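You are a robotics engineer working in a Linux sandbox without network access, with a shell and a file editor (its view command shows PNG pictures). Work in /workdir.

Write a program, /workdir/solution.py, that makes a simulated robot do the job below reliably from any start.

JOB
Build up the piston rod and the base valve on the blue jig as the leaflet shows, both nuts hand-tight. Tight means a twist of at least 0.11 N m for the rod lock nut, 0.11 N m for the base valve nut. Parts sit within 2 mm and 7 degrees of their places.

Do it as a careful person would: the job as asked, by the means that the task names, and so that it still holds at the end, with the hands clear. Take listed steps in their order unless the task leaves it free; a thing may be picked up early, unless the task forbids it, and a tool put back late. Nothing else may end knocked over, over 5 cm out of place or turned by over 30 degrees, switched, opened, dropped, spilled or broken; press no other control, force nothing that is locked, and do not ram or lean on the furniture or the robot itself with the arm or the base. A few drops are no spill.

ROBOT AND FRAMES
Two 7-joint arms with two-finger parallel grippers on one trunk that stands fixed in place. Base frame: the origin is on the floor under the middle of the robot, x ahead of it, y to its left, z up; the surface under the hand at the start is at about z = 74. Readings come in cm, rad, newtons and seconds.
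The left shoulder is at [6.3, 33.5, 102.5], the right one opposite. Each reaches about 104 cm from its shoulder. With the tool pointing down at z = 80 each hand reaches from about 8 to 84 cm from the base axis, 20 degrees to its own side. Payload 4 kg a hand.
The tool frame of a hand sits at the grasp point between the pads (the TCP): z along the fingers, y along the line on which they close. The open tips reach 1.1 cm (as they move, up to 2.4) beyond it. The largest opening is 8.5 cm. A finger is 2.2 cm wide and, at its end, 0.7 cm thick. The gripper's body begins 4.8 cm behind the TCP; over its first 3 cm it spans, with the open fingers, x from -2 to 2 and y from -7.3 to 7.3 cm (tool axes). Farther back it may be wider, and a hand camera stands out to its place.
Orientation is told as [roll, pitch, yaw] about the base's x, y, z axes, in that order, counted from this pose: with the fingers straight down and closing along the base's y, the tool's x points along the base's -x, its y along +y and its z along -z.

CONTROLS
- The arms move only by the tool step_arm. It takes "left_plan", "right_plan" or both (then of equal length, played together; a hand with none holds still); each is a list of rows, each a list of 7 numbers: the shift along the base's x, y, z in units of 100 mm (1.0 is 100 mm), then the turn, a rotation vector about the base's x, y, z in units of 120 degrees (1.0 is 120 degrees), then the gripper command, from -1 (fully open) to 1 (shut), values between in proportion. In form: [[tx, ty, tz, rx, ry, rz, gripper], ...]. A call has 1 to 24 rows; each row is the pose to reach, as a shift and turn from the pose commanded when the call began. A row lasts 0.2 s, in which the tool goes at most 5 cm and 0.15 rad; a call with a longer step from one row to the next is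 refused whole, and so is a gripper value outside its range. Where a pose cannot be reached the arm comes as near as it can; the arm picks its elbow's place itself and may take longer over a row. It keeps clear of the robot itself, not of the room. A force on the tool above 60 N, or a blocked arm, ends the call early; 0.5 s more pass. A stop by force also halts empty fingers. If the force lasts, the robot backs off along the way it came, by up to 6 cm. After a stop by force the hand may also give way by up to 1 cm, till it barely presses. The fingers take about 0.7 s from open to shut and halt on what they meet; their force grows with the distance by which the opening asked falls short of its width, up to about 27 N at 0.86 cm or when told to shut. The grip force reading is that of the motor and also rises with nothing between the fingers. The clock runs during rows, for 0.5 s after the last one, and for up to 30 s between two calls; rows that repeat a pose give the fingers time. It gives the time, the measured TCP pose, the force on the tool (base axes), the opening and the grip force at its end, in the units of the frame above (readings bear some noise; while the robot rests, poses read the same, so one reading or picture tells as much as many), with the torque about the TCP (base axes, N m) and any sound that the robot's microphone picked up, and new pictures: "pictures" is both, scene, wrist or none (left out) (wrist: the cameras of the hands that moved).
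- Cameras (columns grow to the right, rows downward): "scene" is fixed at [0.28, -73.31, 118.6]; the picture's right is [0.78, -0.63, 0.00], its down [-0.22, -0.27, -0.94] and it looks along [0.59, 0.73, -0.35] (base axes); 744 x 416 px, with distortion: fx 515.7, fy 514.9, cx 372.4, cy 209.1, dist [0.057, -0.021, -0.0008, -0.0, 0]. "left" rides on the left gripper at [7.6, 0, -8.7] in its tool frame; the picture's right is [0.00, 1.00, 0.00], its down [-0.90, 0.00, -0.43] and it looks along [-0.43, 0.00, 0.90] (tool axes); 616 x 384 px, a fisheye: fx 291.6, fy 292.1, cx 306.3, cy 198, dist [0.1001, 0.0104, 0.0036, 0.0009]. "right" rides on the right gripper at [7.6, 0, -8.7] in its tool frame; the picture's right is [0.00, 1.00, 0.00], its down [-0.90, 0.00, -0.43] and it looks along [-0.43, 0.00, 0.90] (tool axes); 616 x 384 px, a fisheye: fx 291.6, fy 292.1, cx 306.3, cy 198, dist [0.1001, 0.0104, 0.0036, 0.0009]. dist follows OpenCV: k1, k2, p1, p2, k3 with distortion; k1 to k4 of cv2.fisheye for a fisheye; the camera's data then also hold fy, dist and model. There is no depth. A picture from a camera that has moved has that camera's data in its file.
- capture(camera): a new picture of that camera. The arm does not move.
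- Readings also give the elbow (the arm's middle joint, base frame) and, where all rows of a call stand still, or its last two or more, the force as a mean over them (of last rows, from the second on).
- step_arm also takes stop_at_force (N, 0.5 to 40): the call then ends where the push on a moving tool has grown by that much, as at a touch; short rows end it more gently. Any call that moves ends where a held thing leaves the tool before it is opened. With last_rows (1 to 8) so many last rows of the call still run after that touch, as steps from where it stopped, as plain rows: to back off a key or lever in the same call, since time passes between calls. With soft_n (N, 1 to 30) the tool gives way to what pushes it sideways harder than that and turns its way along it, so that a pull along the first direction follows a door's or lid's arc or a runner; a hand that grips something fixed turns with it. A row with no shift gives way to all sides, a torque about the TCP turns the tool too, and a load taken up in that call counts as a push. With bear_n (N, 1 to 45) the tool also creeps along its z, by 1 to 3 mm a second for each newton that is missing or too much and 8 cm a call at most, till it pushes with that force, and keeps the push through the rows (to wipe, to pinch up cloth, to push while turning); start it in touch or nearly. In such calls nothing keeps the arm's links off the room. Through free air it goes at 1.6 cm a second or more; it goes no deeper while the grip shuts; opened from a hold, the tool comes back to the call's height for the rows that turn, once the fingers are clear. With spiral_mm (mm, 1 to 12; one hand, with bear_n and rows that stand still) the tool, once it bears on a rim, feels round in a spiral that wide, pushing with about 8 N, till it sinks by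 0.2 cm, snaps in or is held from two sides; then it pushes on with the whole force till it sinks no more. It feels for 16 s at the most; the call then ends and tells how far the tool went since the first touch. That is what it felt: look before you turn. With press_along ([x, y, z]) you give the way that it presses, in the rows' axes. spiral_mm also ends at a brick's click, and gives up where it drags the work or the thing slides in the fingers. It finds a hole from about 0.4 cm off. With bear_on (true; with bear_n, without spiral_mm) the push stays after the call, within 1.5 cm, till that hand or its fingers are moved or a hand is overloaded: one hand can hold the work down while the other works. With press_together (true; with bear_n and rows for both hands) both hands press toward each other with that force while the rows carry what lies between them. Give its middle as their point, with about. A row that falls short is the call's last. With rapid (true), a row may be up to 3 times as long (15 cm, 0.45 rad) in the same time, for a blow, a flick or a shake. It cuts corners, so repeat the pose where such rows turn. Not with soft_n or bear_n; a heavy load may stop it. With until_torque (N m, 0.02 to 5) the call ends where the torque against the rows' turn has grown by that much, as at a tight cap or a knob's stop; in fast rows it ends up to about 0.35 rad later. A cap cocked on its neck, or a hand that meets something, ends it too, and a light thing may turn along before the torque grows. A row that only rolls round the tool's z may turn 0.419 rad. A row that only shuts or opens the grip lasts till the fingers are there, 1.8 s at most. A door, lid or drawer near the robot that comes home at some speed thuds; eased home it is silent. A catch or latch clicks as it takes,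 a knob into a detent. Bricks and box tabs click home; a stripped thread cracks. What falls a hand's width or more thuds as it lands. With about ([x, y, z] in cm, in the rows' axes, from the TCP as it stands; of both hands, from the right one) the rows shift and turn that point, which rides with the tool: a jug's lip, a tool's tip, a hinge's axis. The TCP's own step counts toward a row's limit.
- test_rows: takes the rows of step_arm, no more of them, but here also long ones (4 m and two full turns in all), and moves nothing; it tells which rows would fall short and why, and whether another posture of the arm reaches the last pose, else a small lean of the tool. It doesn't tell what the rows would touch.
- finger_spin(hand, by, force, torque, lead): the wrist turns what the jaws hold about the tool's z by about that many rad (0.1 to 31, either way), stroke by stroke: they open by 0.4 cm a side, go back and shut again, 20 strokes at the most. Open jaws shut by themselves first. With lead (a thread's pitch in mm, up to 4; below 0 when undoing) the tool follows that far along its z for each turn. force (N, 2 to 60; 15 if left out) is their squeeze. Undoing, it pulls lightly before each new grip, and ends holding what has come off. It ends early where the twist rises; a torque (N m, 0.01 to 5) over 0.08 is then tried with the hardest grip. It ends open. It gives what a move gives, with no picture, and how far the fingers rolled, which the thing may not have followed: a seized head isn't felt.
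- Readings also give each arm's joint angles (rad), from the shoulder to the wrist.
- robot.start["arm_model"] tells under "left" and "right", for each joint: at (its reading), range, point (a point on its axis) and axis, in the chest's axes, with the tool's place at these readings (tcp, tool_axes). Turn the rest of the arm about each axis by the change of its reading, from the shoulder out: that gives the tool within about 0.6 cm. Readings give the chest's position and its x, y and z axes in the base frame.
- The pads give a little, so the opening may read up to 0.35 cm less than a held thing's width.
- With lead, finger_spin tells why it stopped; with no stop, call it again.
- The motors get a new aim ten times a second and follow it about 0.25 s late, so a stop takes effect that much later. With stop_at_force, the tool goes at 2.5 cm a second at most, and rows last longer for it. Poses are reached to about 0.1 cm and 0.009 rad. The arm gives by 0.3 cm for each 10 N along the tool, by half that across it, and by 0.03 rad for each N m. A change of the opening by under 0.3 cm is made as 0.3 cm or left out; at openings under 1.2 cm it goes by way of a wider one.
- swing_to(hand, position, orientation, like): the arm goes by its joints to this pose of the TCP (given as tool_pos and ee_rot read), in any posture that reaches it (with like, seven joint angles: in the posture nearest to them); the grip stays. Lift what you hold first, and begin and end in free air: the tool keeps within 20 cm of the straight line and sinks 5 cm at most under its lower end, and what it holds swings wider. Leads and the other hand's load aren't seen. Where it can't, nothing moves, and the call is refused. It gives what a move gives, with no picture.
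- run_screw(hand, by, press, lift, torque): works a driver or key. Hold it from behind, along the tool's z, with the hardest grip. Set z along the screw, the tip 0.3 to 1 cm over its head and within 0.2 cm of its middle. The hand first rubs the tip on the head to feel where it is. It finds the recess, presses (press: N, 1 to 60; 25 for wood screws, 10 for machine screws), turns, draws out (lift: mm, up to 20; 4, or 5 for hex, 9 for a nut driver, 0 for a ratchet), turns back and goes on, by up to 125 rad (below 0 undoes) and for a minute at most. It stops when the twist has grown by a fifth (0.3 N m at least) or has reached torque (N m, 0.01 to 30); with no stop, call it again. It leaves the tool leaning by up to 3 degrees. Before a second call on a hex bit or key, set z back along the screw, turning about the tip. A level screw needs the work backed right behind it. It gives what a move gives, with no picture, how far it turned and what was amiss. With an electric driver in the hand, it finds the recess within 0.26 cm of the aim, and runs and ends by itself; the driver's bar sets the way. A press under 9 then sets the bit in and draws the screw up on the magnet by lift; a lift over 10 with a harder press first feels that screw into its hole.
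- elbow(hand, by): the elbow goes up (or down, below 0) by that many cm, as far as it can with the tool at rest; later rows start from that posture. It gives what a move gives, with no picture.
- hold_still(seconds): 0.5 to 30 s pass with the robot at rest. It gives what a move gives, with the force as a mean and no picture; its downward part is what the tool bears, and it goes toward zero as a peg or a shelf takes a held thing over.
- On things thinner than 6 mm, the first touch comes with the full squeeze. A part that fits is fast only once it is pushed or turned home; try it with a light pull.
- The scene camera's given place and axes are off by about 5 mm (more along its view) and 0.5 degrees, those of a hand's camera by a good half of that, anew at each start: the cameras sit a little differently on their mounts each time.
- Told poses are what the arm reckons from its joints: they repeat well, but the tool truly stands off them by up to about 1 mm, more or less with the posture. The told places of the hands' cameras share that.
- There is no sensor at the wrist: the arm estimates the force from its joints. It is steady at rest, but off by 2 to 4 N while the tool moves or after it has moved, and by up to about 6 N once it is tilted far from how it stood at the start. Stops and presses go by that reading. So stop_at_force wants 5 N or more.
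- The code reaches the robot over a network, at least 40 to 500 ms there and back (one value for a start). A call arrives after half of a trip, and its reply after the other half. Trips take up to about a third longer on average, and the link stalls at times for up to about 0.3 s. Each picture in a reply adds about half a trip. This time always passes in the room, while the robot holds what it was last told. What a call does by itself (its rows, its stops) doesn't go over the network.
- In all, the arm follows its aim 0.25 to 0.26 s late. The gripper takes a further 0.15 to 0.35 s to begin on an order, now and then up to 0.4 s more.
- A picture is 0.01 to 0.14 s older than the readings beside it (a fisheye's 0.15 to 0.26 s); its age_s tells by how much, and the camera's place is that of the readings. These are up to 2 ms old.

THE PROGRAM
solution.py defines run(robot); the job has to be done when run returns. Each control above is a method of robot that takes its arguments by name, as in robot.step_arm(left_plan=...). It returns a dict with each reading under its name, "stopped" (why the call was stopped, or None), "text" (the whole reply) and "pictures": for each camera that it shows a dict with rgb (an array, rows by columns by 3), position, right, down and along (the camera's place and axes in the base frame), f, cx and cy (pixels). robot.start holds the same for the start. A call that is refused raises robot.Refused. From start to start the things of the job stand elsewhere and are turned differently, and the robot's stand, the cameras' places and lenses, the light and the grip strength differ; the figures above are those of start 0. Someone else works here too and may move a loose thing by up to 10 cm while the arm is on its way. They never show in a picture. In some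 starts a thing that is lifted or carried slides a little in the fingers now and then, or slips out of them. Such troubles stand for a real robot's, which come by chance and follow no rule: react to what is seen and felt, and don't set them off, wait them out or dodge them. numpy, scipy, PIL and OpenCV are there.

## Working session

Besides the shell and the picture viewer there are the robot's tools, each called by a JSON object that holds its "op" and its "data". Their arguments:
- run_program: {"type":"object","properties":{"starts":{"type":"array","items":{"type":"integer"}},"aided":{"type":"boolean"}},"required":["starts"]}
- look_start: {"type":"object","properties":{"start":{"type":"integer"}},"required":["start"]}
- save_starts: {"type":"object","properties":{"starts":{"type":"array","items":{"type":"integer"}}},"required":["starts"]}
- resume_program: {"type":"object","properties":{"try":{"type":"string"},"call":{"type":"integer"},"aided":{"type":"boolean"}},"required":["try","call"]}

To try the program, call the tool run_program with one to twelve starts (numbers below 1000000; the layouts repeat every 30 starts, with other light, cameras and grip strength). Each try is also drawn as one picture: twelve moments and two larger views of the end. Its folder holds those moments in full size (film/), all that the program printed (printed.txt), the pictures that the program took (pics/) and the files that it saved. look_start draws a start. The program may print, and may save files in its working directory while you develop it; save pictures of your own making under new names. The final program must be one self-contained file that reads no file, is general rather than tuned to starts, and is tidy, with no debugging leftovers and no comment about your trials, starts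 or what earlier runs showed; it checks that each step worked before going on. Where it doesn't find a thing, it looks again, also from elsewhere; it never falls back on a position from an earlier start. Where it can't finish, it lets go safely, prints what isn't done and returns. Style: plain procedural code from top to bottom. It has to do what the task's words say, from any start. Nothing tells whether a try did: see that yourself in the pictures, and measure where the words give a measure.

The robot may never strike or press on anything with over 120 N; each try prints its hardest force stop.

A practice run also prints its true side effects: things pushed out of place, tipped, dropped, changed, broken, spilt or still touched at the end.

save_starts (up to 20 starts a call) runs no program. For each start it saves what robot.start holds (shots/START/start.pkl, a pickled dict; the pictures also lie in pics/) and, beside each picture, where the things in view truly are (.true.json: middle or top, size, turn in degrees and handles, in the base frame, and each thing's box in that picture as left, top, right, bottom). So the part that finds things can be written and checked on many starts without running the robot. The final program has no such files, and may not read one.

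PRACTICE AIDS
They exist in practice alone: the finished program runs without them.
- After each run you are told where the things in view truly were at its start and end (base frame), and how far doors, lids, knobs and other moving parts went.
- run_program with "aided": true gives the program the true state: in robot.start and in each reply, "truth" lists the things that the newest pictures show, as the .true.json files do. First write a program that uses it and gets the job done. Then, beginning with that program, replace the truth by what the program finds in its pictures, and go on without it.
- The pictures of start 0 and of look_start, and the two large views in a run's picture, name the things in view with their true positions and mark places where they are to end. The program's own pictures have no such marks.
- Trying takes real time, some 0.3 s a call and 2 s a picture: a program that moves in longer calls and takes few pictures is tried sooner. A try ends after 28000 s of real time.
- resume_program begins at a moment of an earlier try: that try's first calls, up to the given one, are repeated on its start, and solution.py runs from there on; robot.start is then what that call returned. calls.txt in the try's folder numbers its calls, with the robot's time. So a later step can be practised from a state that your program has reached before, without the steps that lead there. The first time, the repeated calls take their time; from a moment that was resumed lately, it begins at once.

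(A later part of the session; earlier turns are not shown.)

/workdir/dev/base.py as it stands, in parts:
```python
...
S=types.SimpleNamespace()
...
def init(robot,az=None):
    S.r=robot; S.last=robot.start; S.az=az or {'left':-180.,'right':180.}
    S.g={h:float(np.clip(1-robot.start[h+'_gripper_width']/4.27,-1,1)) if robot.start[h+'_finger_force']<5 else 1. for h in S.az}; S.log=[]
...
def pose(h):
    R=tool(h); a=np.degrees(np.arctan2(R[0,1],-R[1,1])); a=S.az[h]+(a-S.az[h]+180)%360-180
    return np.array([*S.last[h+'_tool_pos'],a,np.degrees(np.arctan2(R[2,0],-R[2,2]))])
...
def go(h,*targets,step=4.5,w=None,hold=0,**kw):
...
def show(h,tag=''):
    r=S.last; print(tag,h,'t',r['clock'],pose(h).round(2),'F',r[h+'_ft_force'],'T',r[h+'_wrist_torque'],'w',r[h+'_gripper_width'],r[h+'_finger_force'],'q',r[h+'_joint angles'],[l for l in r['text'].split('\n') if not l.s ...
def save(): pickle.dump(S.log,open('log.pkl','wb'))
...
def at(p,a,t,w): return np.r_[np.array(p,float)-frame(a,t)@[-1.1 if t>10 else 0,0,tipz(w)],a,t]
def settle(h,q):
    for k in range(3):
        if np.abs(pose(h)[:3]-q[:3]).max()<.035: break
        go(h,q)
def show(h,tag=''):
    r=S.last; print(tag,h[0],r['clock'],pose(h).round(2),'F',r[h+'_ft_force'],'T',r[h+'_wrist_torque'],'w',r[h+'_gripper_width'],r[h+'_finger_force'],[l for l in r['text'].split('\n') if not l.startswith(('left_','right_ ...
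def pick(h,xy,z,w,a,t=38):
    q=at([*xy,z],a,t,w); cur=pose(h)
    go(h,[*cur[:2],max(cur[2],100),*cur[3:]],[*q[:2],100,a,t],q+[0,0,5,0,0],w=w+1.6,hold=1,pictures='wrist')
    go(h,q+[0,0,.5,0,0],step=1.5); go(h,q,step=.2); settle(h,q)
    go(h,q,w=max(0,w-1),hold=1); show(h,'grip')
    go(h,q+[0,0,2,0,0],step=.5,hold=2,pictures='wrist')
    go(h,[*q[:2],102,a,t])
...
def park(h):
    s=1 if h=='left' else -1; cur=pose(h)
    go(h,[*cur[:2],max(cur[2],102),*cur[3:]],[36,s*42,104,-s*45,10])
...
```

View /tmp/a.png

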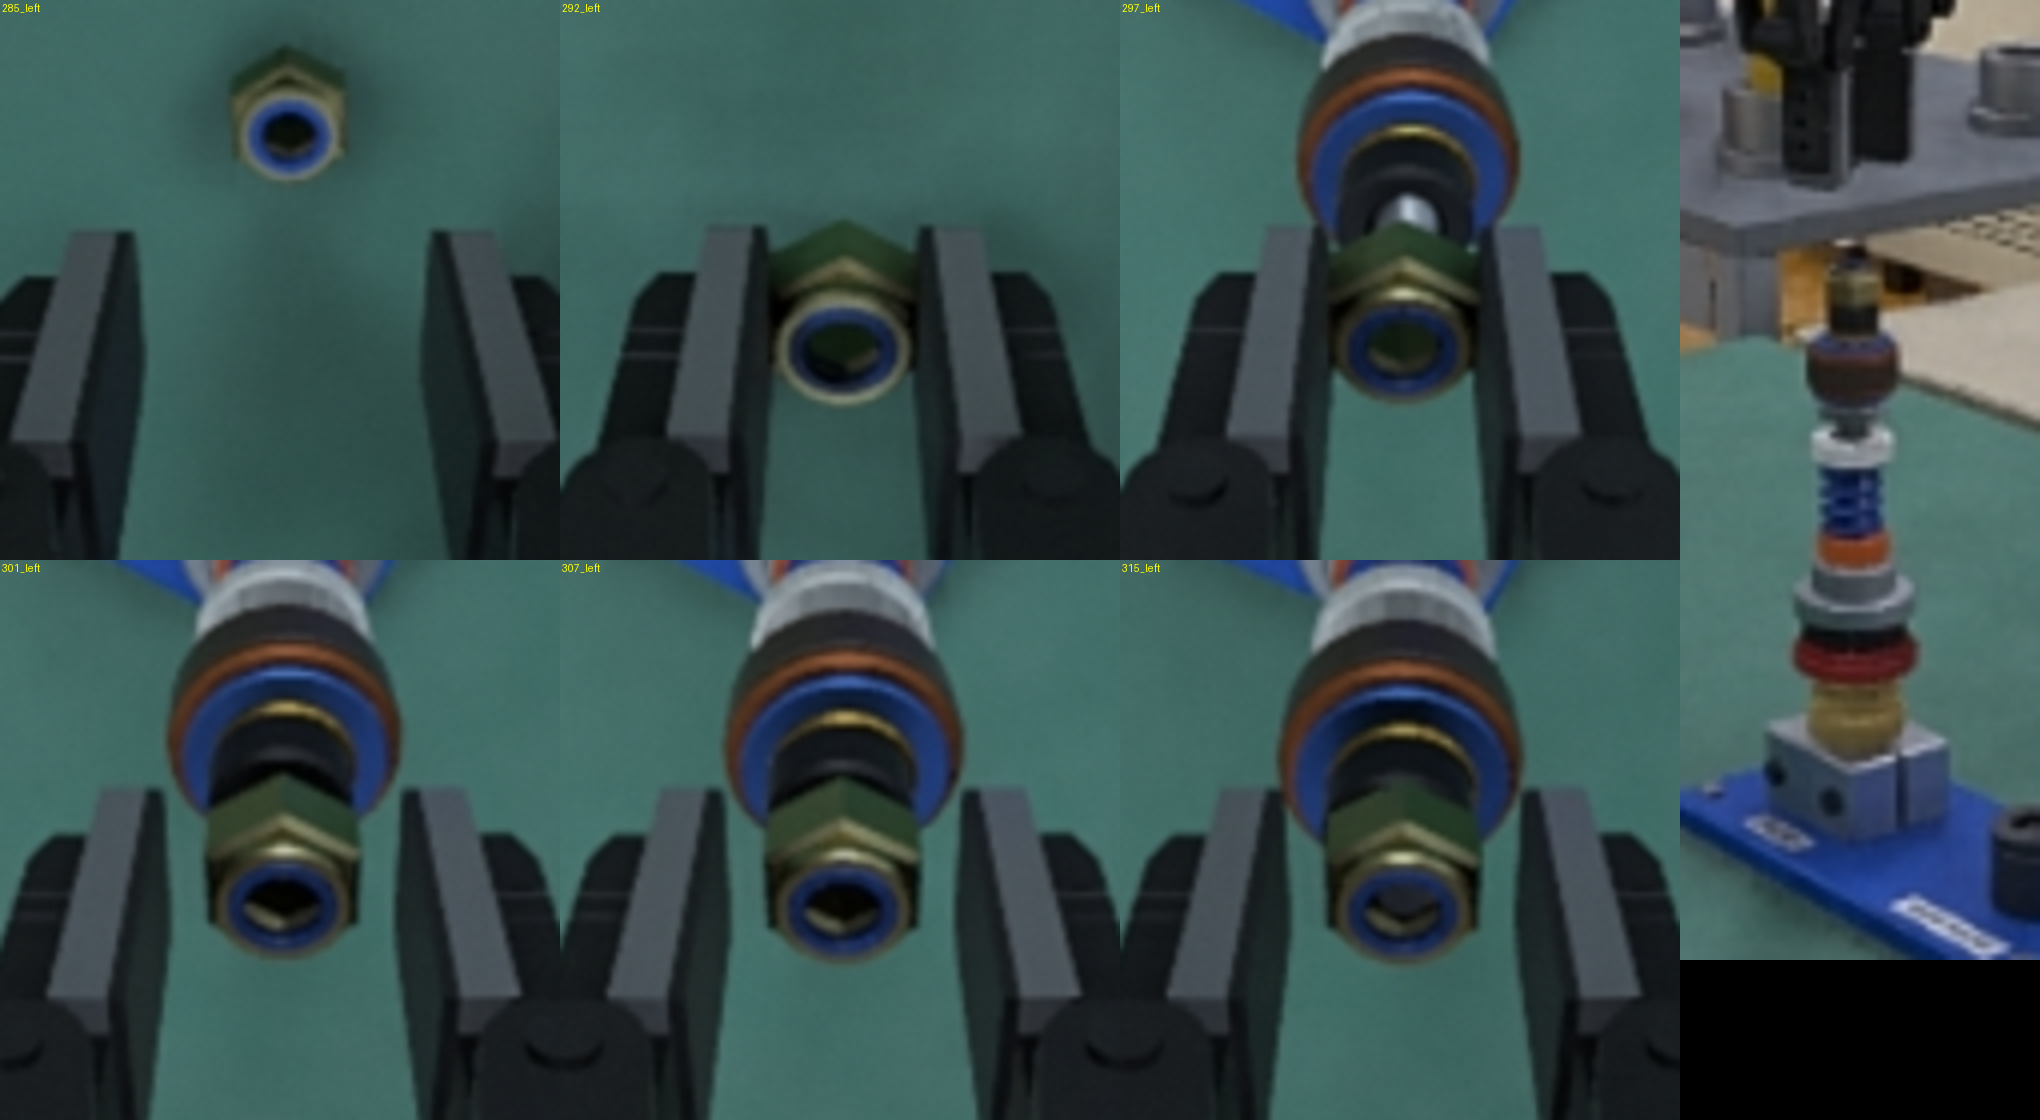

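```bash
cd /workdir; ls; ls dev runs; cat dev/base.py
```

```text
dev
pics
runs
shots
solution.py
start0
dev:
ba.py
base.py
fing.py
geo.py
mont.py
t1.py
t2.py

runs:
003_start1
004_start0
005_start0
006_start0
007_start0
008_start0
009_start0
import numpy as np, cv2, pickle, types
from scipy.spatial.transform import Rotation as Rot
S=types.SimpleNamespace()
def frame(a,t): return Rot.from_euler('ZY',[a,-t],degrees=True).as_matrix()@np.diag([1.,-1,-1])
def init(robot,az=None):
    S.r=robot; S.last=robot.start; S.az=az or {'left':-180.,'right':180.}
    S.g={h:float(np.clip(1-robot.start[h+'_gripper_width']/4.27,-1,1)) if robot.start[h+'_finger_force']<5 else 1. for h in S.az}; S.log=[]
def tool(h): return Rot.from_euler('xyz',S.last[h+'_ee_rot']).as_matrix()@np.diag([-1.,1,-1])
def pose(h):
    R=tool(h); a=np.degrees(np.arctan2(R[0,1],-R[1,1])); a=S.az[h]+(a-S.az[h]+180)%360-180
    return np.array([*S.last[h+'_tool_pos'],a,np.degrees(np.arctan2(R[2,0],-R[2,2]))])
def rows_to(h,poses):
    p=np.array(S.last[h+'_tool_pos']); R=tool(h)
    return [[*map(float,(q[:3]-p)/10),*map(float,Rot.from_matrix(frame(*q[3:])@R.T).as_rotvec()/np.radians(120)),S.g[h]] for q in poses]
def note(r,tag=''):
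    S.last=r; S.log.append({k:(v if k!='pictures' else {c:{a:b for a,b in p.items() if a!='rgb'} for c,p in v.items()}) for k,v in r.items()})
    if r['stopped']: print('STOP',tag,r['stopped'])
    return r
def go(h,*targets,step=4.5,w=None,hold=0,**kw):
    if w is not None: S.g[h]=float(np.clip(1-w/4.27,-1,1))
    path=[]; q=pose(h)
    for T in targets:
        T=np.array(T,float); d=T-q
        n=max(1,int(np.ceil(max(np.linalg.norm(d[:3])/step,np.hypot(*d[3:])/7.5))))
        path+=[q+d*k/n for k in range(1,n+1)]; q=T
    path+=[q]*hold
    while path:
        part,path=path[:22],path[22:]
        r=S.r.step_arm(**{h+'_plan':rows_to(h,part)},**(kw if not path else {k:v for k,v in kw.items() if k!='pictures'}))
        S.az[h]=part[-1][3]; note(r)
        e=pose(h)-part[-1]
        if r['stopped'] or np.abs(e[:3]).max()>.5 or np.abs(e[3:]).max()>2:
            print('short',h,part[-1].round(2),e.round(2)); break
    return r
def show(h,tag=''):
    r=S.last; print(tag,h,'t',r['clock'],pose(h).round(2),'F',r[h+'_ft_force'],'T',r[h+'_wrist_torque'],'w',r[h+'_gripper_width'],r[h+'_finger_force'],'q',r[h+'_joint angles'],[l for l in r['text'].split('\n') if not l.startswith(('left_','right_','chest','clock'))])
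def save(): pickle.dump(S.log,open('log.pkl','wb'))
def tipz(w): return 1.1-4.4+np.sqrt(5.749**2-(w/2-0.57)**2)
def at(p,a,t,w): return np.r_[np.array(p,float)-frame(a,t)@[-1.1 if t>10 else 0,0,tipz(w)],a,t]
def settle(h,q):
    for k in range(3):
        if np.abs(pose(h)[:3]-q[:3]).max()<.035: break
        go(h,q)
def show(h,tag=''):
    r=S.last; print(tag,h[0],r['clock'],pose(h).round(2),'F',r[h+'_ft_force'],'T',r[h+'_wrist_torque'],'w',r[h+'_gripper_width'],r[h+'_finger_force'],[l for l in r['text'].split('\n') if not l.startswith(('left_','right_','chest','clock','left joints','right joints','stopped in'))])
def pick(h,xy,z,w,a,t=38):
    q=at([*xy,z],a,t,w); cur=pose(h)
    go(h,[*cur[:2],max(cur[2],100),*cur[3:]],[*q[:2],100,a,t],q+[0,0,5,0,0],w=w+1.6,hold=1,pictures='wrist')
    go(h,q+[0,0,.5,0,0],step=1.5); go(h,q,step=.2); settle(h,q)
    go(h,q,w=max(0,w-1),hold=1); show(h,'grip')
    go(h,q+[0,0,2,0,0],step=.5,hold=2,pictures='wrist')
    go(h,[*q[:2],102,a,t])
def put(h,xy,tip,zrel,lift,w,a,t=38):
    q=at([*xy,tip+lift+.4],a,t,w)
    go(h,[*q[:2],102,a,t],q,step=3); settle(h,q)
    go(h,q,hold=1,pictures='wrist')
    go(h,q-[0,0,min(1.4,tip+.4-zrel),0,0],step=.1,stop_at_force=7); show(h,'entered')
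    if S.last['stopped']:
        go(h,q,pictures='wrist'); raise SystemExit
    q=at([*xy,zrel+lift],a,t,w)
    for k in range(3):
        go(h,q,step=.4,stop_at_force=10); show(h,'down')
        if not S.last['stopped']: break
    q=pose(h)
    go(h,q,w=w+1.2,hold=2)
    go(h,q-np.r_[5*np.cos(np.radians(a)),5*np.sin(np.radians(a)),-1,0,0],step=1.5,pictures='wrist')
    print([(t['name'],t['centre'],t['tilt']) for t in S.last['truth'] if np.hypot(t['centre'][0]-xy[0],t['centre'][1]-xy[1])<2][-2:])
def park(h):
    s=1 if h=='left' else -1; cur=pose(h)
    go(h,[*cur[:2],max(cur[2],102),*cur[3:]],[36,s*42,104,-s*45,10])
np.set_printoptions(suppress=True,linewidth=200)
```

```bash
cd /workdir; cat dev/geo.py; cat dev/ba.py; cat dev/mont.py; cat dev/t2.py; tail -40 solution.py
```

```text
import numpy as np, cv2, json, pickle
from PIL import Image
def load(path):
    d=json.load(open(path.replace('.png','.json')))
    d={k:(np.array(v) if isinstance(v,list) else v) for k,v in d.items()}
    d['rgb']=np.array(Image.open(path).convert('RGB'))
    return d
def axes(c): return np.array([c['right'],c['down'],c['along']],float)
def project(c,P):
    P=np.asarray(P,float); q=(P-c['position'])@axes(c).T
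    d=c['dist']
    if c['model']=='fisheye':
        r=np.hypot(q[...,0],q[...,1])+1e-12; t=np.arctan2(r,q[...,2]); t2=t*t
        s=t*(1+t2*(d[0]+t2*(d[1]+t2*(d[2]+t2*d[3]))))/r
        x=q[...,0]*s; y=q[...,1]*s
    else:
        a=q[...,0]/q[...,2]; b=q[...,1]/q[...,2]; r2=a*a+b*b
        k=1+r2*(d[0]+r2*(d[1]+r2*d[4]))
        x=a*k+2*d[2]*a*b+d[3]*(r2+2*a*a); y=b*k+d[2]*(r2+2*b*b)+2*d[3]*a*b
    return np.stack([c['f']*x+c['cx'],c['fy']*y+c['cy']],-1)
def ray(c,uv):
    uv=np.asarray(uv,float); x=(uv[...,0]-c['cx'])/c['f']; y=(uv[...,1]-c['cy'])/c['fy']; d=c['dist']
    if c['model']=='fisheye':
        r=np.hypot(x,y)+1e-12; t=r.copy()
        for _ in range(12):
            t2=t*t; t=r/(1+t2*(d[0]+t2*(d[1]+t2*(d[2]+t2*d[3]))))
        v=np.stack([np.sin(t)*x/r,np.sin(t)*y/r,np.cos(t)],-1)
    else:
        a,b=x.copy(),y.copy()
        for _ in range(12):
            r2=a*a+b*b; k=1+r2*(d[0]+r2*(d[1]+r2*d[4]))
            a=(x-2*d[2]*a*b-d[3]*(r2+2*a*a))/k; b=(y-d[2]*(r2+2*b*b)-2*d[3]*a*b)/k
        v=np.stack([a,b,np.ones_like(a)],-1); v/=np.linalg.norm(v,axis=-1,keepdims=True)
    return v@axes(c)
def onz(c,uv,z):
    v=ray(c,uv); return c['position']+v*((z-c['position'][2])/v[...,2])[...,None]
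def ortho(c,x0,x1,y0,y1,z,res):
    xs=np.arange(x1,x0,-res); ys=np.arange(y1,y0,-res)
    X,Y=np.meshgrid(xs,ys,indexing='ij')
    uv=project(c,np.stack([X,Y,np.full_like(X,z)],-1)).astype(np.float32)
    return cv2.remap(c['rgb'],uv[...,0],uv[...,1],cv2.INTER_CUBIC)
def tri(cs,uvs):
    A=np.zeros((3,3));b=np.zeros(3)
    for c,uv in zip(cs,uvs):
        v=ray(c,np.array(uv,float)); M=np.eye(3)-np.outer(v,v); A+=M; b+=M@c['position']
    return np.linalg.solve(A,b)
from geo import *
import glob
from scipy.spatial.transform import Rotation as Rot
from scipy.optimize import least_squares
from scipy import ndimage as ndi
np.set_printoptions(precision=3,suppress=True,linewidth=200)
A0=np.array([[0,1,0],[-.9026,0,-.4305],[-.4305,0,.9026]]); C0=np.array([7.6,0,-8.7])
def patch(c,P,half,res):
    g=np.arange(-half,half+res/2,res); X,Y=np.meshgrid(g,g,indexing='ij')
    uv=project(c,np.stack([X+P[0],Y+P[1],0*X+P[2]],-1)).astype(np.float32)
    return cv2.remap(c['rgb'],uv[...,0],uv[...,1],cv2.INTER_CUBIC).astype(float),X,Y
def screw(c,P):
    P=np.array(P,float)
    for it in range(4):
        im,X,Y=patch(c,P,.9,.04); r=np.hypot(X,Y)
        b=im[...,2]-im[...,0]; ring=np.median(b[(r>.62)&(r<.8)]); core=np.percentile(b[r<.6],10)
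        w=np.clip(((ring-b)/(ring-core)-.25)*2,0,1)*(r<(.8 if it==0 else .68))
        P[:2]+=[(w*X).sum()/w.sum(),(w*Y).sum()/w.sum()]
    area=w.sum()*.0016
    ok=ring>40 and ring-core>.55*ring and .35<area<.95 and np.percentile(b[(r>.66)&(r<.76)],5)>.6*ring
    return (project(c,P) if ok else None),area
def runpics(run):
    L=pickle.load(open(run+'/log.pkl','rb')); out=[]
    for h in ('left','right'):
        fs=[load(f) for f in sorted(glob.glob(f'{run}/pics/*_{h}.png'))]
        for r in L:
            if h in r['pictures']:
                c=min(fs,key=lambda f:np.abs(f['position']-r['pictures'][h]['position']).sum()+np.abs(f['along']-r['pictures'][h]['along']).sum()+abs(f['age_s']-r['pictures'][h]['age_s']))
                c=dict(c,hand=h,tcp=np.array(r[h+'_tool_pos']),R=Rot.from_euler('xyz',r[h+'_ee_rot']).as_matrix()@np.diag([-1,1,-1.]),w=r[h+'_gripper_width'],clock=r['clock']); out.append(c)
    return out
def fix(c,p,mode):
    if mode=='cam': R=axes(c).T@A0; t=c['position']-R@C0
    elif mode=='mix': R=axes(c).T@A0; t=c['tcp']
    else: R,t=c['R'],c['tcp']
    A=A0@Rot.from_rotvec(p[3:6]).as_matrix().T@R.T
    return dict(c,position=t+R@(C0+p[:3]),right=A[0],down=A[1],along=A[2])
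if __name__=='__main__':
    cs=runpics('../runs/006_start0')
    for c in cs[::2]: print(c['hand'],c['position']-c['tcp']-axes(c).T@A0@C0, Rot.from_matrix(axes(c).T@A0@c['R'].T).as_rotvec()*1000)
    c=cs[8]; 
    F0=np.array([onz(c,(226+(u-480)/3,160+v/3),75.3) for u,v in [(609,413),(776,458),(879,34),(726,-3)]]); print(F0)
    for h in ('left','right'):
        obs=[(c,k,screw(c,F0[k])[0]) for c in cs if c['hand']==h for k in range(4)]; obs=[o for o in obs if o[2] is not None]
        for mode in ('cam','mix','tcp'):
            def res(v):
                F=np.c_[v[6:14].reshape(4,2),[v[14]]*4]
                return np.r_[np.concatenate([project(fix(c,v,mode),F[k])-uv for c,k,uv in obs]),v[:3]/.3*.3,v[3:6]/.006*.3]
            r=least_squares(res,np.r_[np.zeros(6),F0[:,:2].ravel(),75.3],x_scale='jac',loss='soft_l1',f_scale=.5)
            print(h,mode,len(obs),'rms',r.fun[:-6].std().round(3),r.x[:3],np.degrees(r.x[3:6]),r.x[6:])
import sys,glob
from PIL import Image, ImageDraw
def mont(fs,out,cols=3,crop=None,scale=1):
    ims=[Image.open(f).convert('RGB') for f in fs]
    if crop: ims=[i.crop(crop) for i in ims]
    if scale!=1: ims=[i.resize((int(i.width*scale),int(i.height*scale)),Image.BICUBIC) for i in ims]
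    w=max(i.width for i in ims);h=max(i.height for i in ims)
    W=Image.new('RGB',(w*cols,h*((len(ims)+cols-1)//cols)))
    for k,(i,f) in enumerate(zip(ims,fs)):
        ImageDraw.Draw(i).text((2,2),f.split('/')[-1][:-4],fill=(255,255,0)); W.paste(i,((k%cols)*w,(k//cols)*h))
    W.save(out)
from ba import *
MO={'left':np.r_[-0.062,-0.042,-0.056,np.radians([-0.219,0.021,0.047])],'right':np.r_[-0.141,-0.063,-0.093,np.radians([-0.245,-0.052,-0.108])]}
def L(run,n): return fix(load(f'../runs/{run}_start0/pics/{n}.png'),MO[n[4:]],'cam')
def tile(c,P,half=1.5,lab=''):
    im,_,_=patch(c,P,half,2*half/299); im=np.ascontiguousarray(np.clip(im[::-1,::-1]*1.4,0,255).astype(np.uint8))[:300,:300]
    im=np.ascontiguousarray(im)
    for k in np.arange(-half,half,.1):
        j=int((k+half)/(2*half)*299); n=8 if abs(round(k*10))%5==0 else 3; im[150-n:150,j]=(255,255,0); im[j,150-n:150]=(255,255,0)
    cv2.putText(im,lab,(3,14),0,.45,(255,255,255)); return im
def side(c,p,z0,w=1.5):
    n=c['position']-[p[0],p[1],0]; n[2]=0; n/=np.linalg.norm(n); t=np.array([-n[1],n[0],0])
    res=2*w/299; Z,T=np.meshgrid(z0+np.arange(600)[::-1]*res,np.arange(300)*res-w,indexing='ij')
    P=np.array([p[0],p[1],0])+T[...,None]*t; P[...,2]=Z
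    uv=project(c,P).astype(np.float32); im=np.clip(cv2.remap(c['rgb'],uv[...,0],uv[...,1],cv2.INTER_CUBIC)*1.4,0,255).astype(np.uint8)
    for z in np.arange(np.ceil(z0),z0+4*w,.5):
        j=599-int((z-z0)/res); im[j,:20]=255; im[j,145:155]=255; cv2.putText(im,str(z),(22,j+4),0,.4,(255,255,0))
    return im
if __name__=='__main__':
    a=L('005','034_right'); b=L('005','031_right')
    tip=tri([a,b],[(156+302/2,147/2),(156+300/2,457/2)]); print('bolt tip',tip)
    a2=L('005','037_right'); b2=L('004','038_right')
    nest=tri([a2,b2],[(156+383/2,158/2),(935-616,984-768)]); print('nest',nest)
    a3=L('005','041_right'); b3=L('004','019_right'); 
    nut=tri([a3,b3],[(156+280/2,(721-520)/2),(97,597-384)]); print('nut',nut)
    a4=L('004','067_left'); b4=L('004','063_left')
    ln=tri([a4,b4],[(289,841-768),(1533-1232,623-384)]); print('lock',ln)
    a5=L('004','052_left'); b5=L('004','044_left')
    cs=tri([a5,b5],[(1376-1232,74),(314,226)]); print('cone',cs)
    T=[tile(a,[*tip[:2],74.7],lab='bolt'),tile(a2,nest,2,'nest'),tile(a3,nut,lab='nut'),tile(a4,ln,lab='lock'),tile(a5,cs,lab='cone'),tile(L('005','042_right'),[65.6,-28.8,76.4],lab='stop'),
       tile(L('005','043_right'),[65.3,-23.2,76.1],lab='small'),tile(L('005','043_right'),[70.8,-22.9,76.1],lab='large'),tile(a,[55.2,-15.2,75],lab='sleeve'),tile(L('004','008_right'),[45.9,-27.7,75.5],2,'piston'),tile(L('004','008_right'),[43.4,-32.6,75.1],2,'body'),tile(L('004','067_left'),[74.1,19.4,74.8],lab='collar'),
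       tile(L('004','067_left'),[70.5,10.7,76.6],2,'foam'),tile(L('004','059_left'),[56.3,27.4,75],2.5,'cap'),tile(L('004','059_left'),[47.4,29.1,74.9],2,'seal'),tile(L('004','052_left'),[49.7,15.7,76],2.5,'bush'),tile(L('004','048_left'),[48.7,0,75],lab='bumper'),tile(L('004','023_right'),[73.3,-8.8,76.6],lab='spring')]
    Image.fromarray(np.vstack([np.hstack(T[i:i+6]) for i in (0,6,12)])).save('/tmp/a.png')
    Image.fromarray(np.hstack([side(b,tip,73.3),side(L('004','015_right'),nest,73.3),side(b3,nut,73.3),side(b4,ln,73.3),side(L('004','048_left'),cs,73.3),side(L('004','015_right'),[64.9,-17.6],73.3)])).save('/tmp/b.png')
def pick(h,xy,z,w,a,t=38):
    q=at([*xy,z],a,t,w); cur=pose(h)
    go(h,[*cur[:2],max(cur[2],100),*cur[3:]],[*q[:2],100,a,t],q+[0,0,5,0,0],w=w+1.6,hold=1,pictures='wrist')
    go(h,q+[0,0,.5,0,0],step=1.5); go(h,q,step=.2); settle(h,q)
    go(h,q,w=max(0,w-1),hold=1); show(h,'grip')
    go(h,q+[0,0,2,0,0],step=.5,hold=2,pictures='wrist')
    go(h,[*q[:2],102,a,t])
def put(h,xy,tip,zrel,lift,w,a,t=38):
    q=at([*xy,tip+lift+.4],a,t,w)
    go(h,[*q[:2],102,a,t],q,step=3); settle(h,q)
    go(h,q,hold=1,pictures='wrist')
    go(h,q-[0,0,min(1.4,tip+.4-zrel),0,0],step=.1,stop_at_force=7); show(h,'entered')
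    if S.last['stopped']:
        go(h,q,pictures='wrist'); raise SystemExit
    q=at([*xy,zrel+lift],a,t,w)
    for k in range(3):
        go(h,q,step=.4,stop_at_force=10); show(h,'down')
        if not S.last['stopped']: break
    q=pose(h)
    go(h,q,w=w+1.2,hold=2)
    go(h,q-np.r_[5*np.cos(np.radians(a)),5*np.sin(np.radians(a)),-1,0,0],step=1.5,pictures='wrist')
    print([(t['name'],t['centre'],t['tilt']) for t in S.last['truth'] if np.hypot(t['centre'][0]-xy[0],t['centre'][1]-xy[1])<2][-2:])
def park(h):
    s=1 if h=='left' else -1; cur=pose(h)
    go(h,[*cur[:2],max(cur[2],102),*cur[3:]],[36,s*42,104,-s*45,10])
np.set_printoptions(suppress=True,linewidth=200)
def run(robot):
    init(robot,{'left':-45,'right':45}); rod=(60.04,7.52); h='left'
    pick(h,(66.74,18.79),74.2,1.7,0,0)
    q=at([*rod,94.5+.2+.5],-60,0,1.7)
    go(h,[*q[:2],102,-60,0],q,step=3); settle(h,q)
    go(h,q,hold=1,pictures='both'); show(h,'over')
    go(h,q-[0,0,1.2,0,0],step=.05,stop_at_force=5,pictures='both'); show(h,'touch')
    for k in range(8):
        r=note(robot.finger_spin(hand=h,by=6.28,lead=1.25,torque=.16)); show(h,'spin'); print(r[h+'_joint angles'])
        note(robot.capture(camera=h)) if 0 else robot.capture(camera=h)
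        if r['stopped']: break
    go(h,pose(h)+[0,0,4,0,0],w=4,pictures='both')
    print([(t['name'],t['centre'],t['tilt']) for t in S.last['truth']])
    save()
```

View /workdir/start0/pics/000_scene.png

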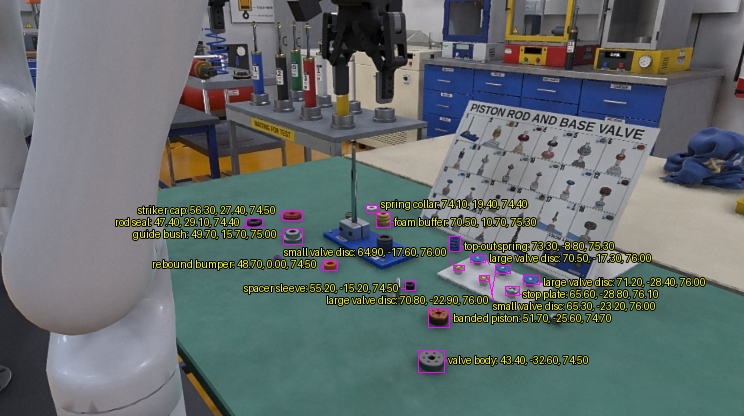

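```bash
cd /workdir/dev; python3 t2.py; grep -i -A12 '"valve bolt"' ../runs/009_start0/pics/*.true.json 2>/dev/null | head -30; ls ../runs/009_start0 ../runs/009_start0/pics | head -40; cat ../shots/3/pics/000_scene.true.json | head -c 1500
```

```text
bolt tip [ 50.827 -17.064  78.091]
nest [60.034 -2.437 78.039]
nut [ 64.833 -38.473  63.613]
lock [66.736 18.789 75.084]
cone [42.109  8.484 74.88 ]
../runs/009_start0:
calls.txt
film
film.png
log.pkl
pics
printed.txt
solution.py

../runs/009_start0/pics:
285_left.json
285_left.png
292_left.json
292_left.png
297_left.json
297_left.png
297_scene.json
297_scene.png
301_left.json
301_left.png
304_left.json
304_left.png
307_left.json
307_left.png
310_left.json
310_left.png
312_left.json
312_left.png
315_left.json
315_left.png
316_left.json
316_left.png
316_scene.json
316_scene.png
{"time_s": 0.0, "things": [{"name": "foam buffer", "centre": [85.7, 29.5, 75.3], "size": [3.4, 3.4, 2.6], "yaw": -110.0, "tilt": 0, "foot_top_z": [74.0, 76.6], "box": [383, 226, 394, 236]}, {"name": "striker cap", "centre": [71.4, 14.8, 74.5], "size": [4.4, 4.4, 1.0], "yaw": 173.0, "tilt": 0, "foot_top_z": [74.0, 75.0], "box": [368, 247, 379, 254]}, {"name": "rod seal", "centre": [48.1, -7.6, 74.4], "size": [3.6, 3.6, 0.9], "yaw": 124.0, "tilt": 0, "foot_top_z": [74.0, 74.9], "box": [321, 283, 337, 291]}, {"name": "guide bush", "centre": [32.5, 3.0, 75.0], "size": [4.2, 4.2, 2.0], "yaw": -125.0, "tilt": 0, "foot_top_z": [74.0, 76.0], "box": [239, 275, 258, 289]}, {"name": "rebound bumper", "centre": [54.6, 11.9, 74.5], "size": [2.5, 2.5, 1.0], "yaw": 8.0, "tilt": 0, "foot_top_z": [74.0, 75.0], "box": [316, 257, 326, 264]}, {"name": "top-out spring", "centre": [81.9, 21.2, 75.3], "size": [2.2, 2.2, 2.6], "yaw": -145.0, "tilt": 0, "foot_top_z": [74.0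, 76.6], "box": [388, 233, 395, 243]}, {"name": "spring collar", "centre": [58.8, 21.7, 74.4], "size": [2.8, 2.8, 0.8], "yaw": -142.0, "tilt": 0, "foot_top_z": [74.0, 74.8], "box": [316, 248, 326, 252]}, {"name": "stop plate", "centre": [61.1, -38.2, 76.1], "size": [2.3, 2.3, 0.5], "yaw": -114.0, "tilt": 0, "foot_top_z": [75.9, 76.4], "box": [451, 312, 464, 319]}, {"name": "small valve disc", "centre": [65.7, -28.0, 76.0], "size": [1.9, 1.9, 0.2], "yaw": -114.0, "tilt": 0, "foot_top_z": [75.9, 76.1], "box": [441, 293, 450, 297]}, {"
```

View /tmp/a.png

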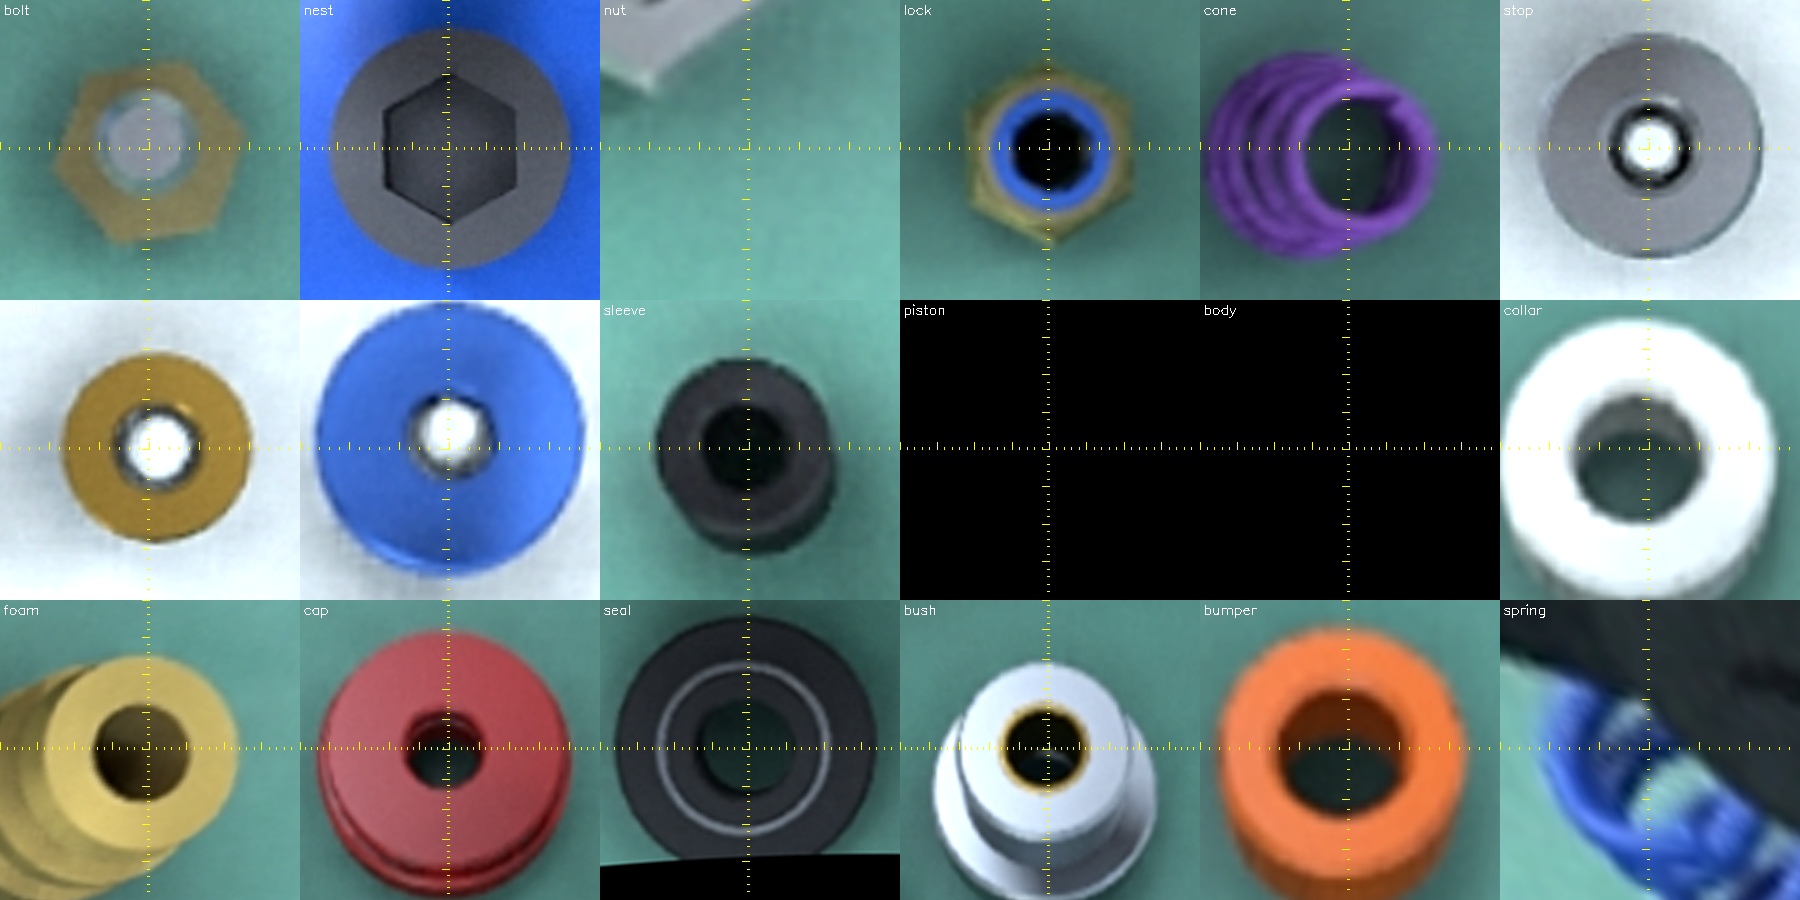

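```bash
cd /workdir; cat dev/base.py > solution.py; cat >> solution.py <<'EOF'
def tr(*names):
    print('   ',[(t['name'],t['centre'],t['yaw'],t['tilt']) for t in S.last['truth'] if np.hypot(t['centre'][0]-60,t['centre'][1]+2.5)<3 or t['name'] in names])
def run(robot):
    init(robot,{'left':-64,'right':45}); nest=(60.03,-2.47); h='right'
    park('left')
    pick(h,(50.83,-17.06),75.0,.8,40)
    q=at([*nest,78.2+1.0+.5],60,38,.8)
    go(h,[*q[:2],102,60,38],q+[0,0,3,0,0],step=4); go(h,q,step=1); settle(h,q)
    go(h,q,hold=1,pictures='both'); show(h,'over')
    go(h,q-[0,0,1.4,0,0],step=.08,stop_at_force=5,pictures='both'); show(h,'touch'); print(q)
    q=pose(h)
    go(h,q,w=2.4,hold=2)
    go(h,q+[0,0,5,0,0],step=1.5,pictures='both'); tr('valve bolt')
    # look at base nut
    q=at([65.1,-36.5,78],0,38,1.7); go(h,[*pose(h)[:2],100,60,38],[*q[:2],100,0,38],q,hold=1,pictures='wrist')
    go(h,q+[0,4,0,0,0],hold=1,pictures='wrist')
    q=at([42.0,8.4,80],30,38,1.7); go(h,[*pose(h)[:2],102,0,38],[*q[:2],102,30,38],q,hold=1,pictures='wrist')
    go(h,q+[0,4,0,0,0],hold=1,pictures='wrist'); tr('cone spring','valve body')
    save()
EOF
```

```text
(no output)
```

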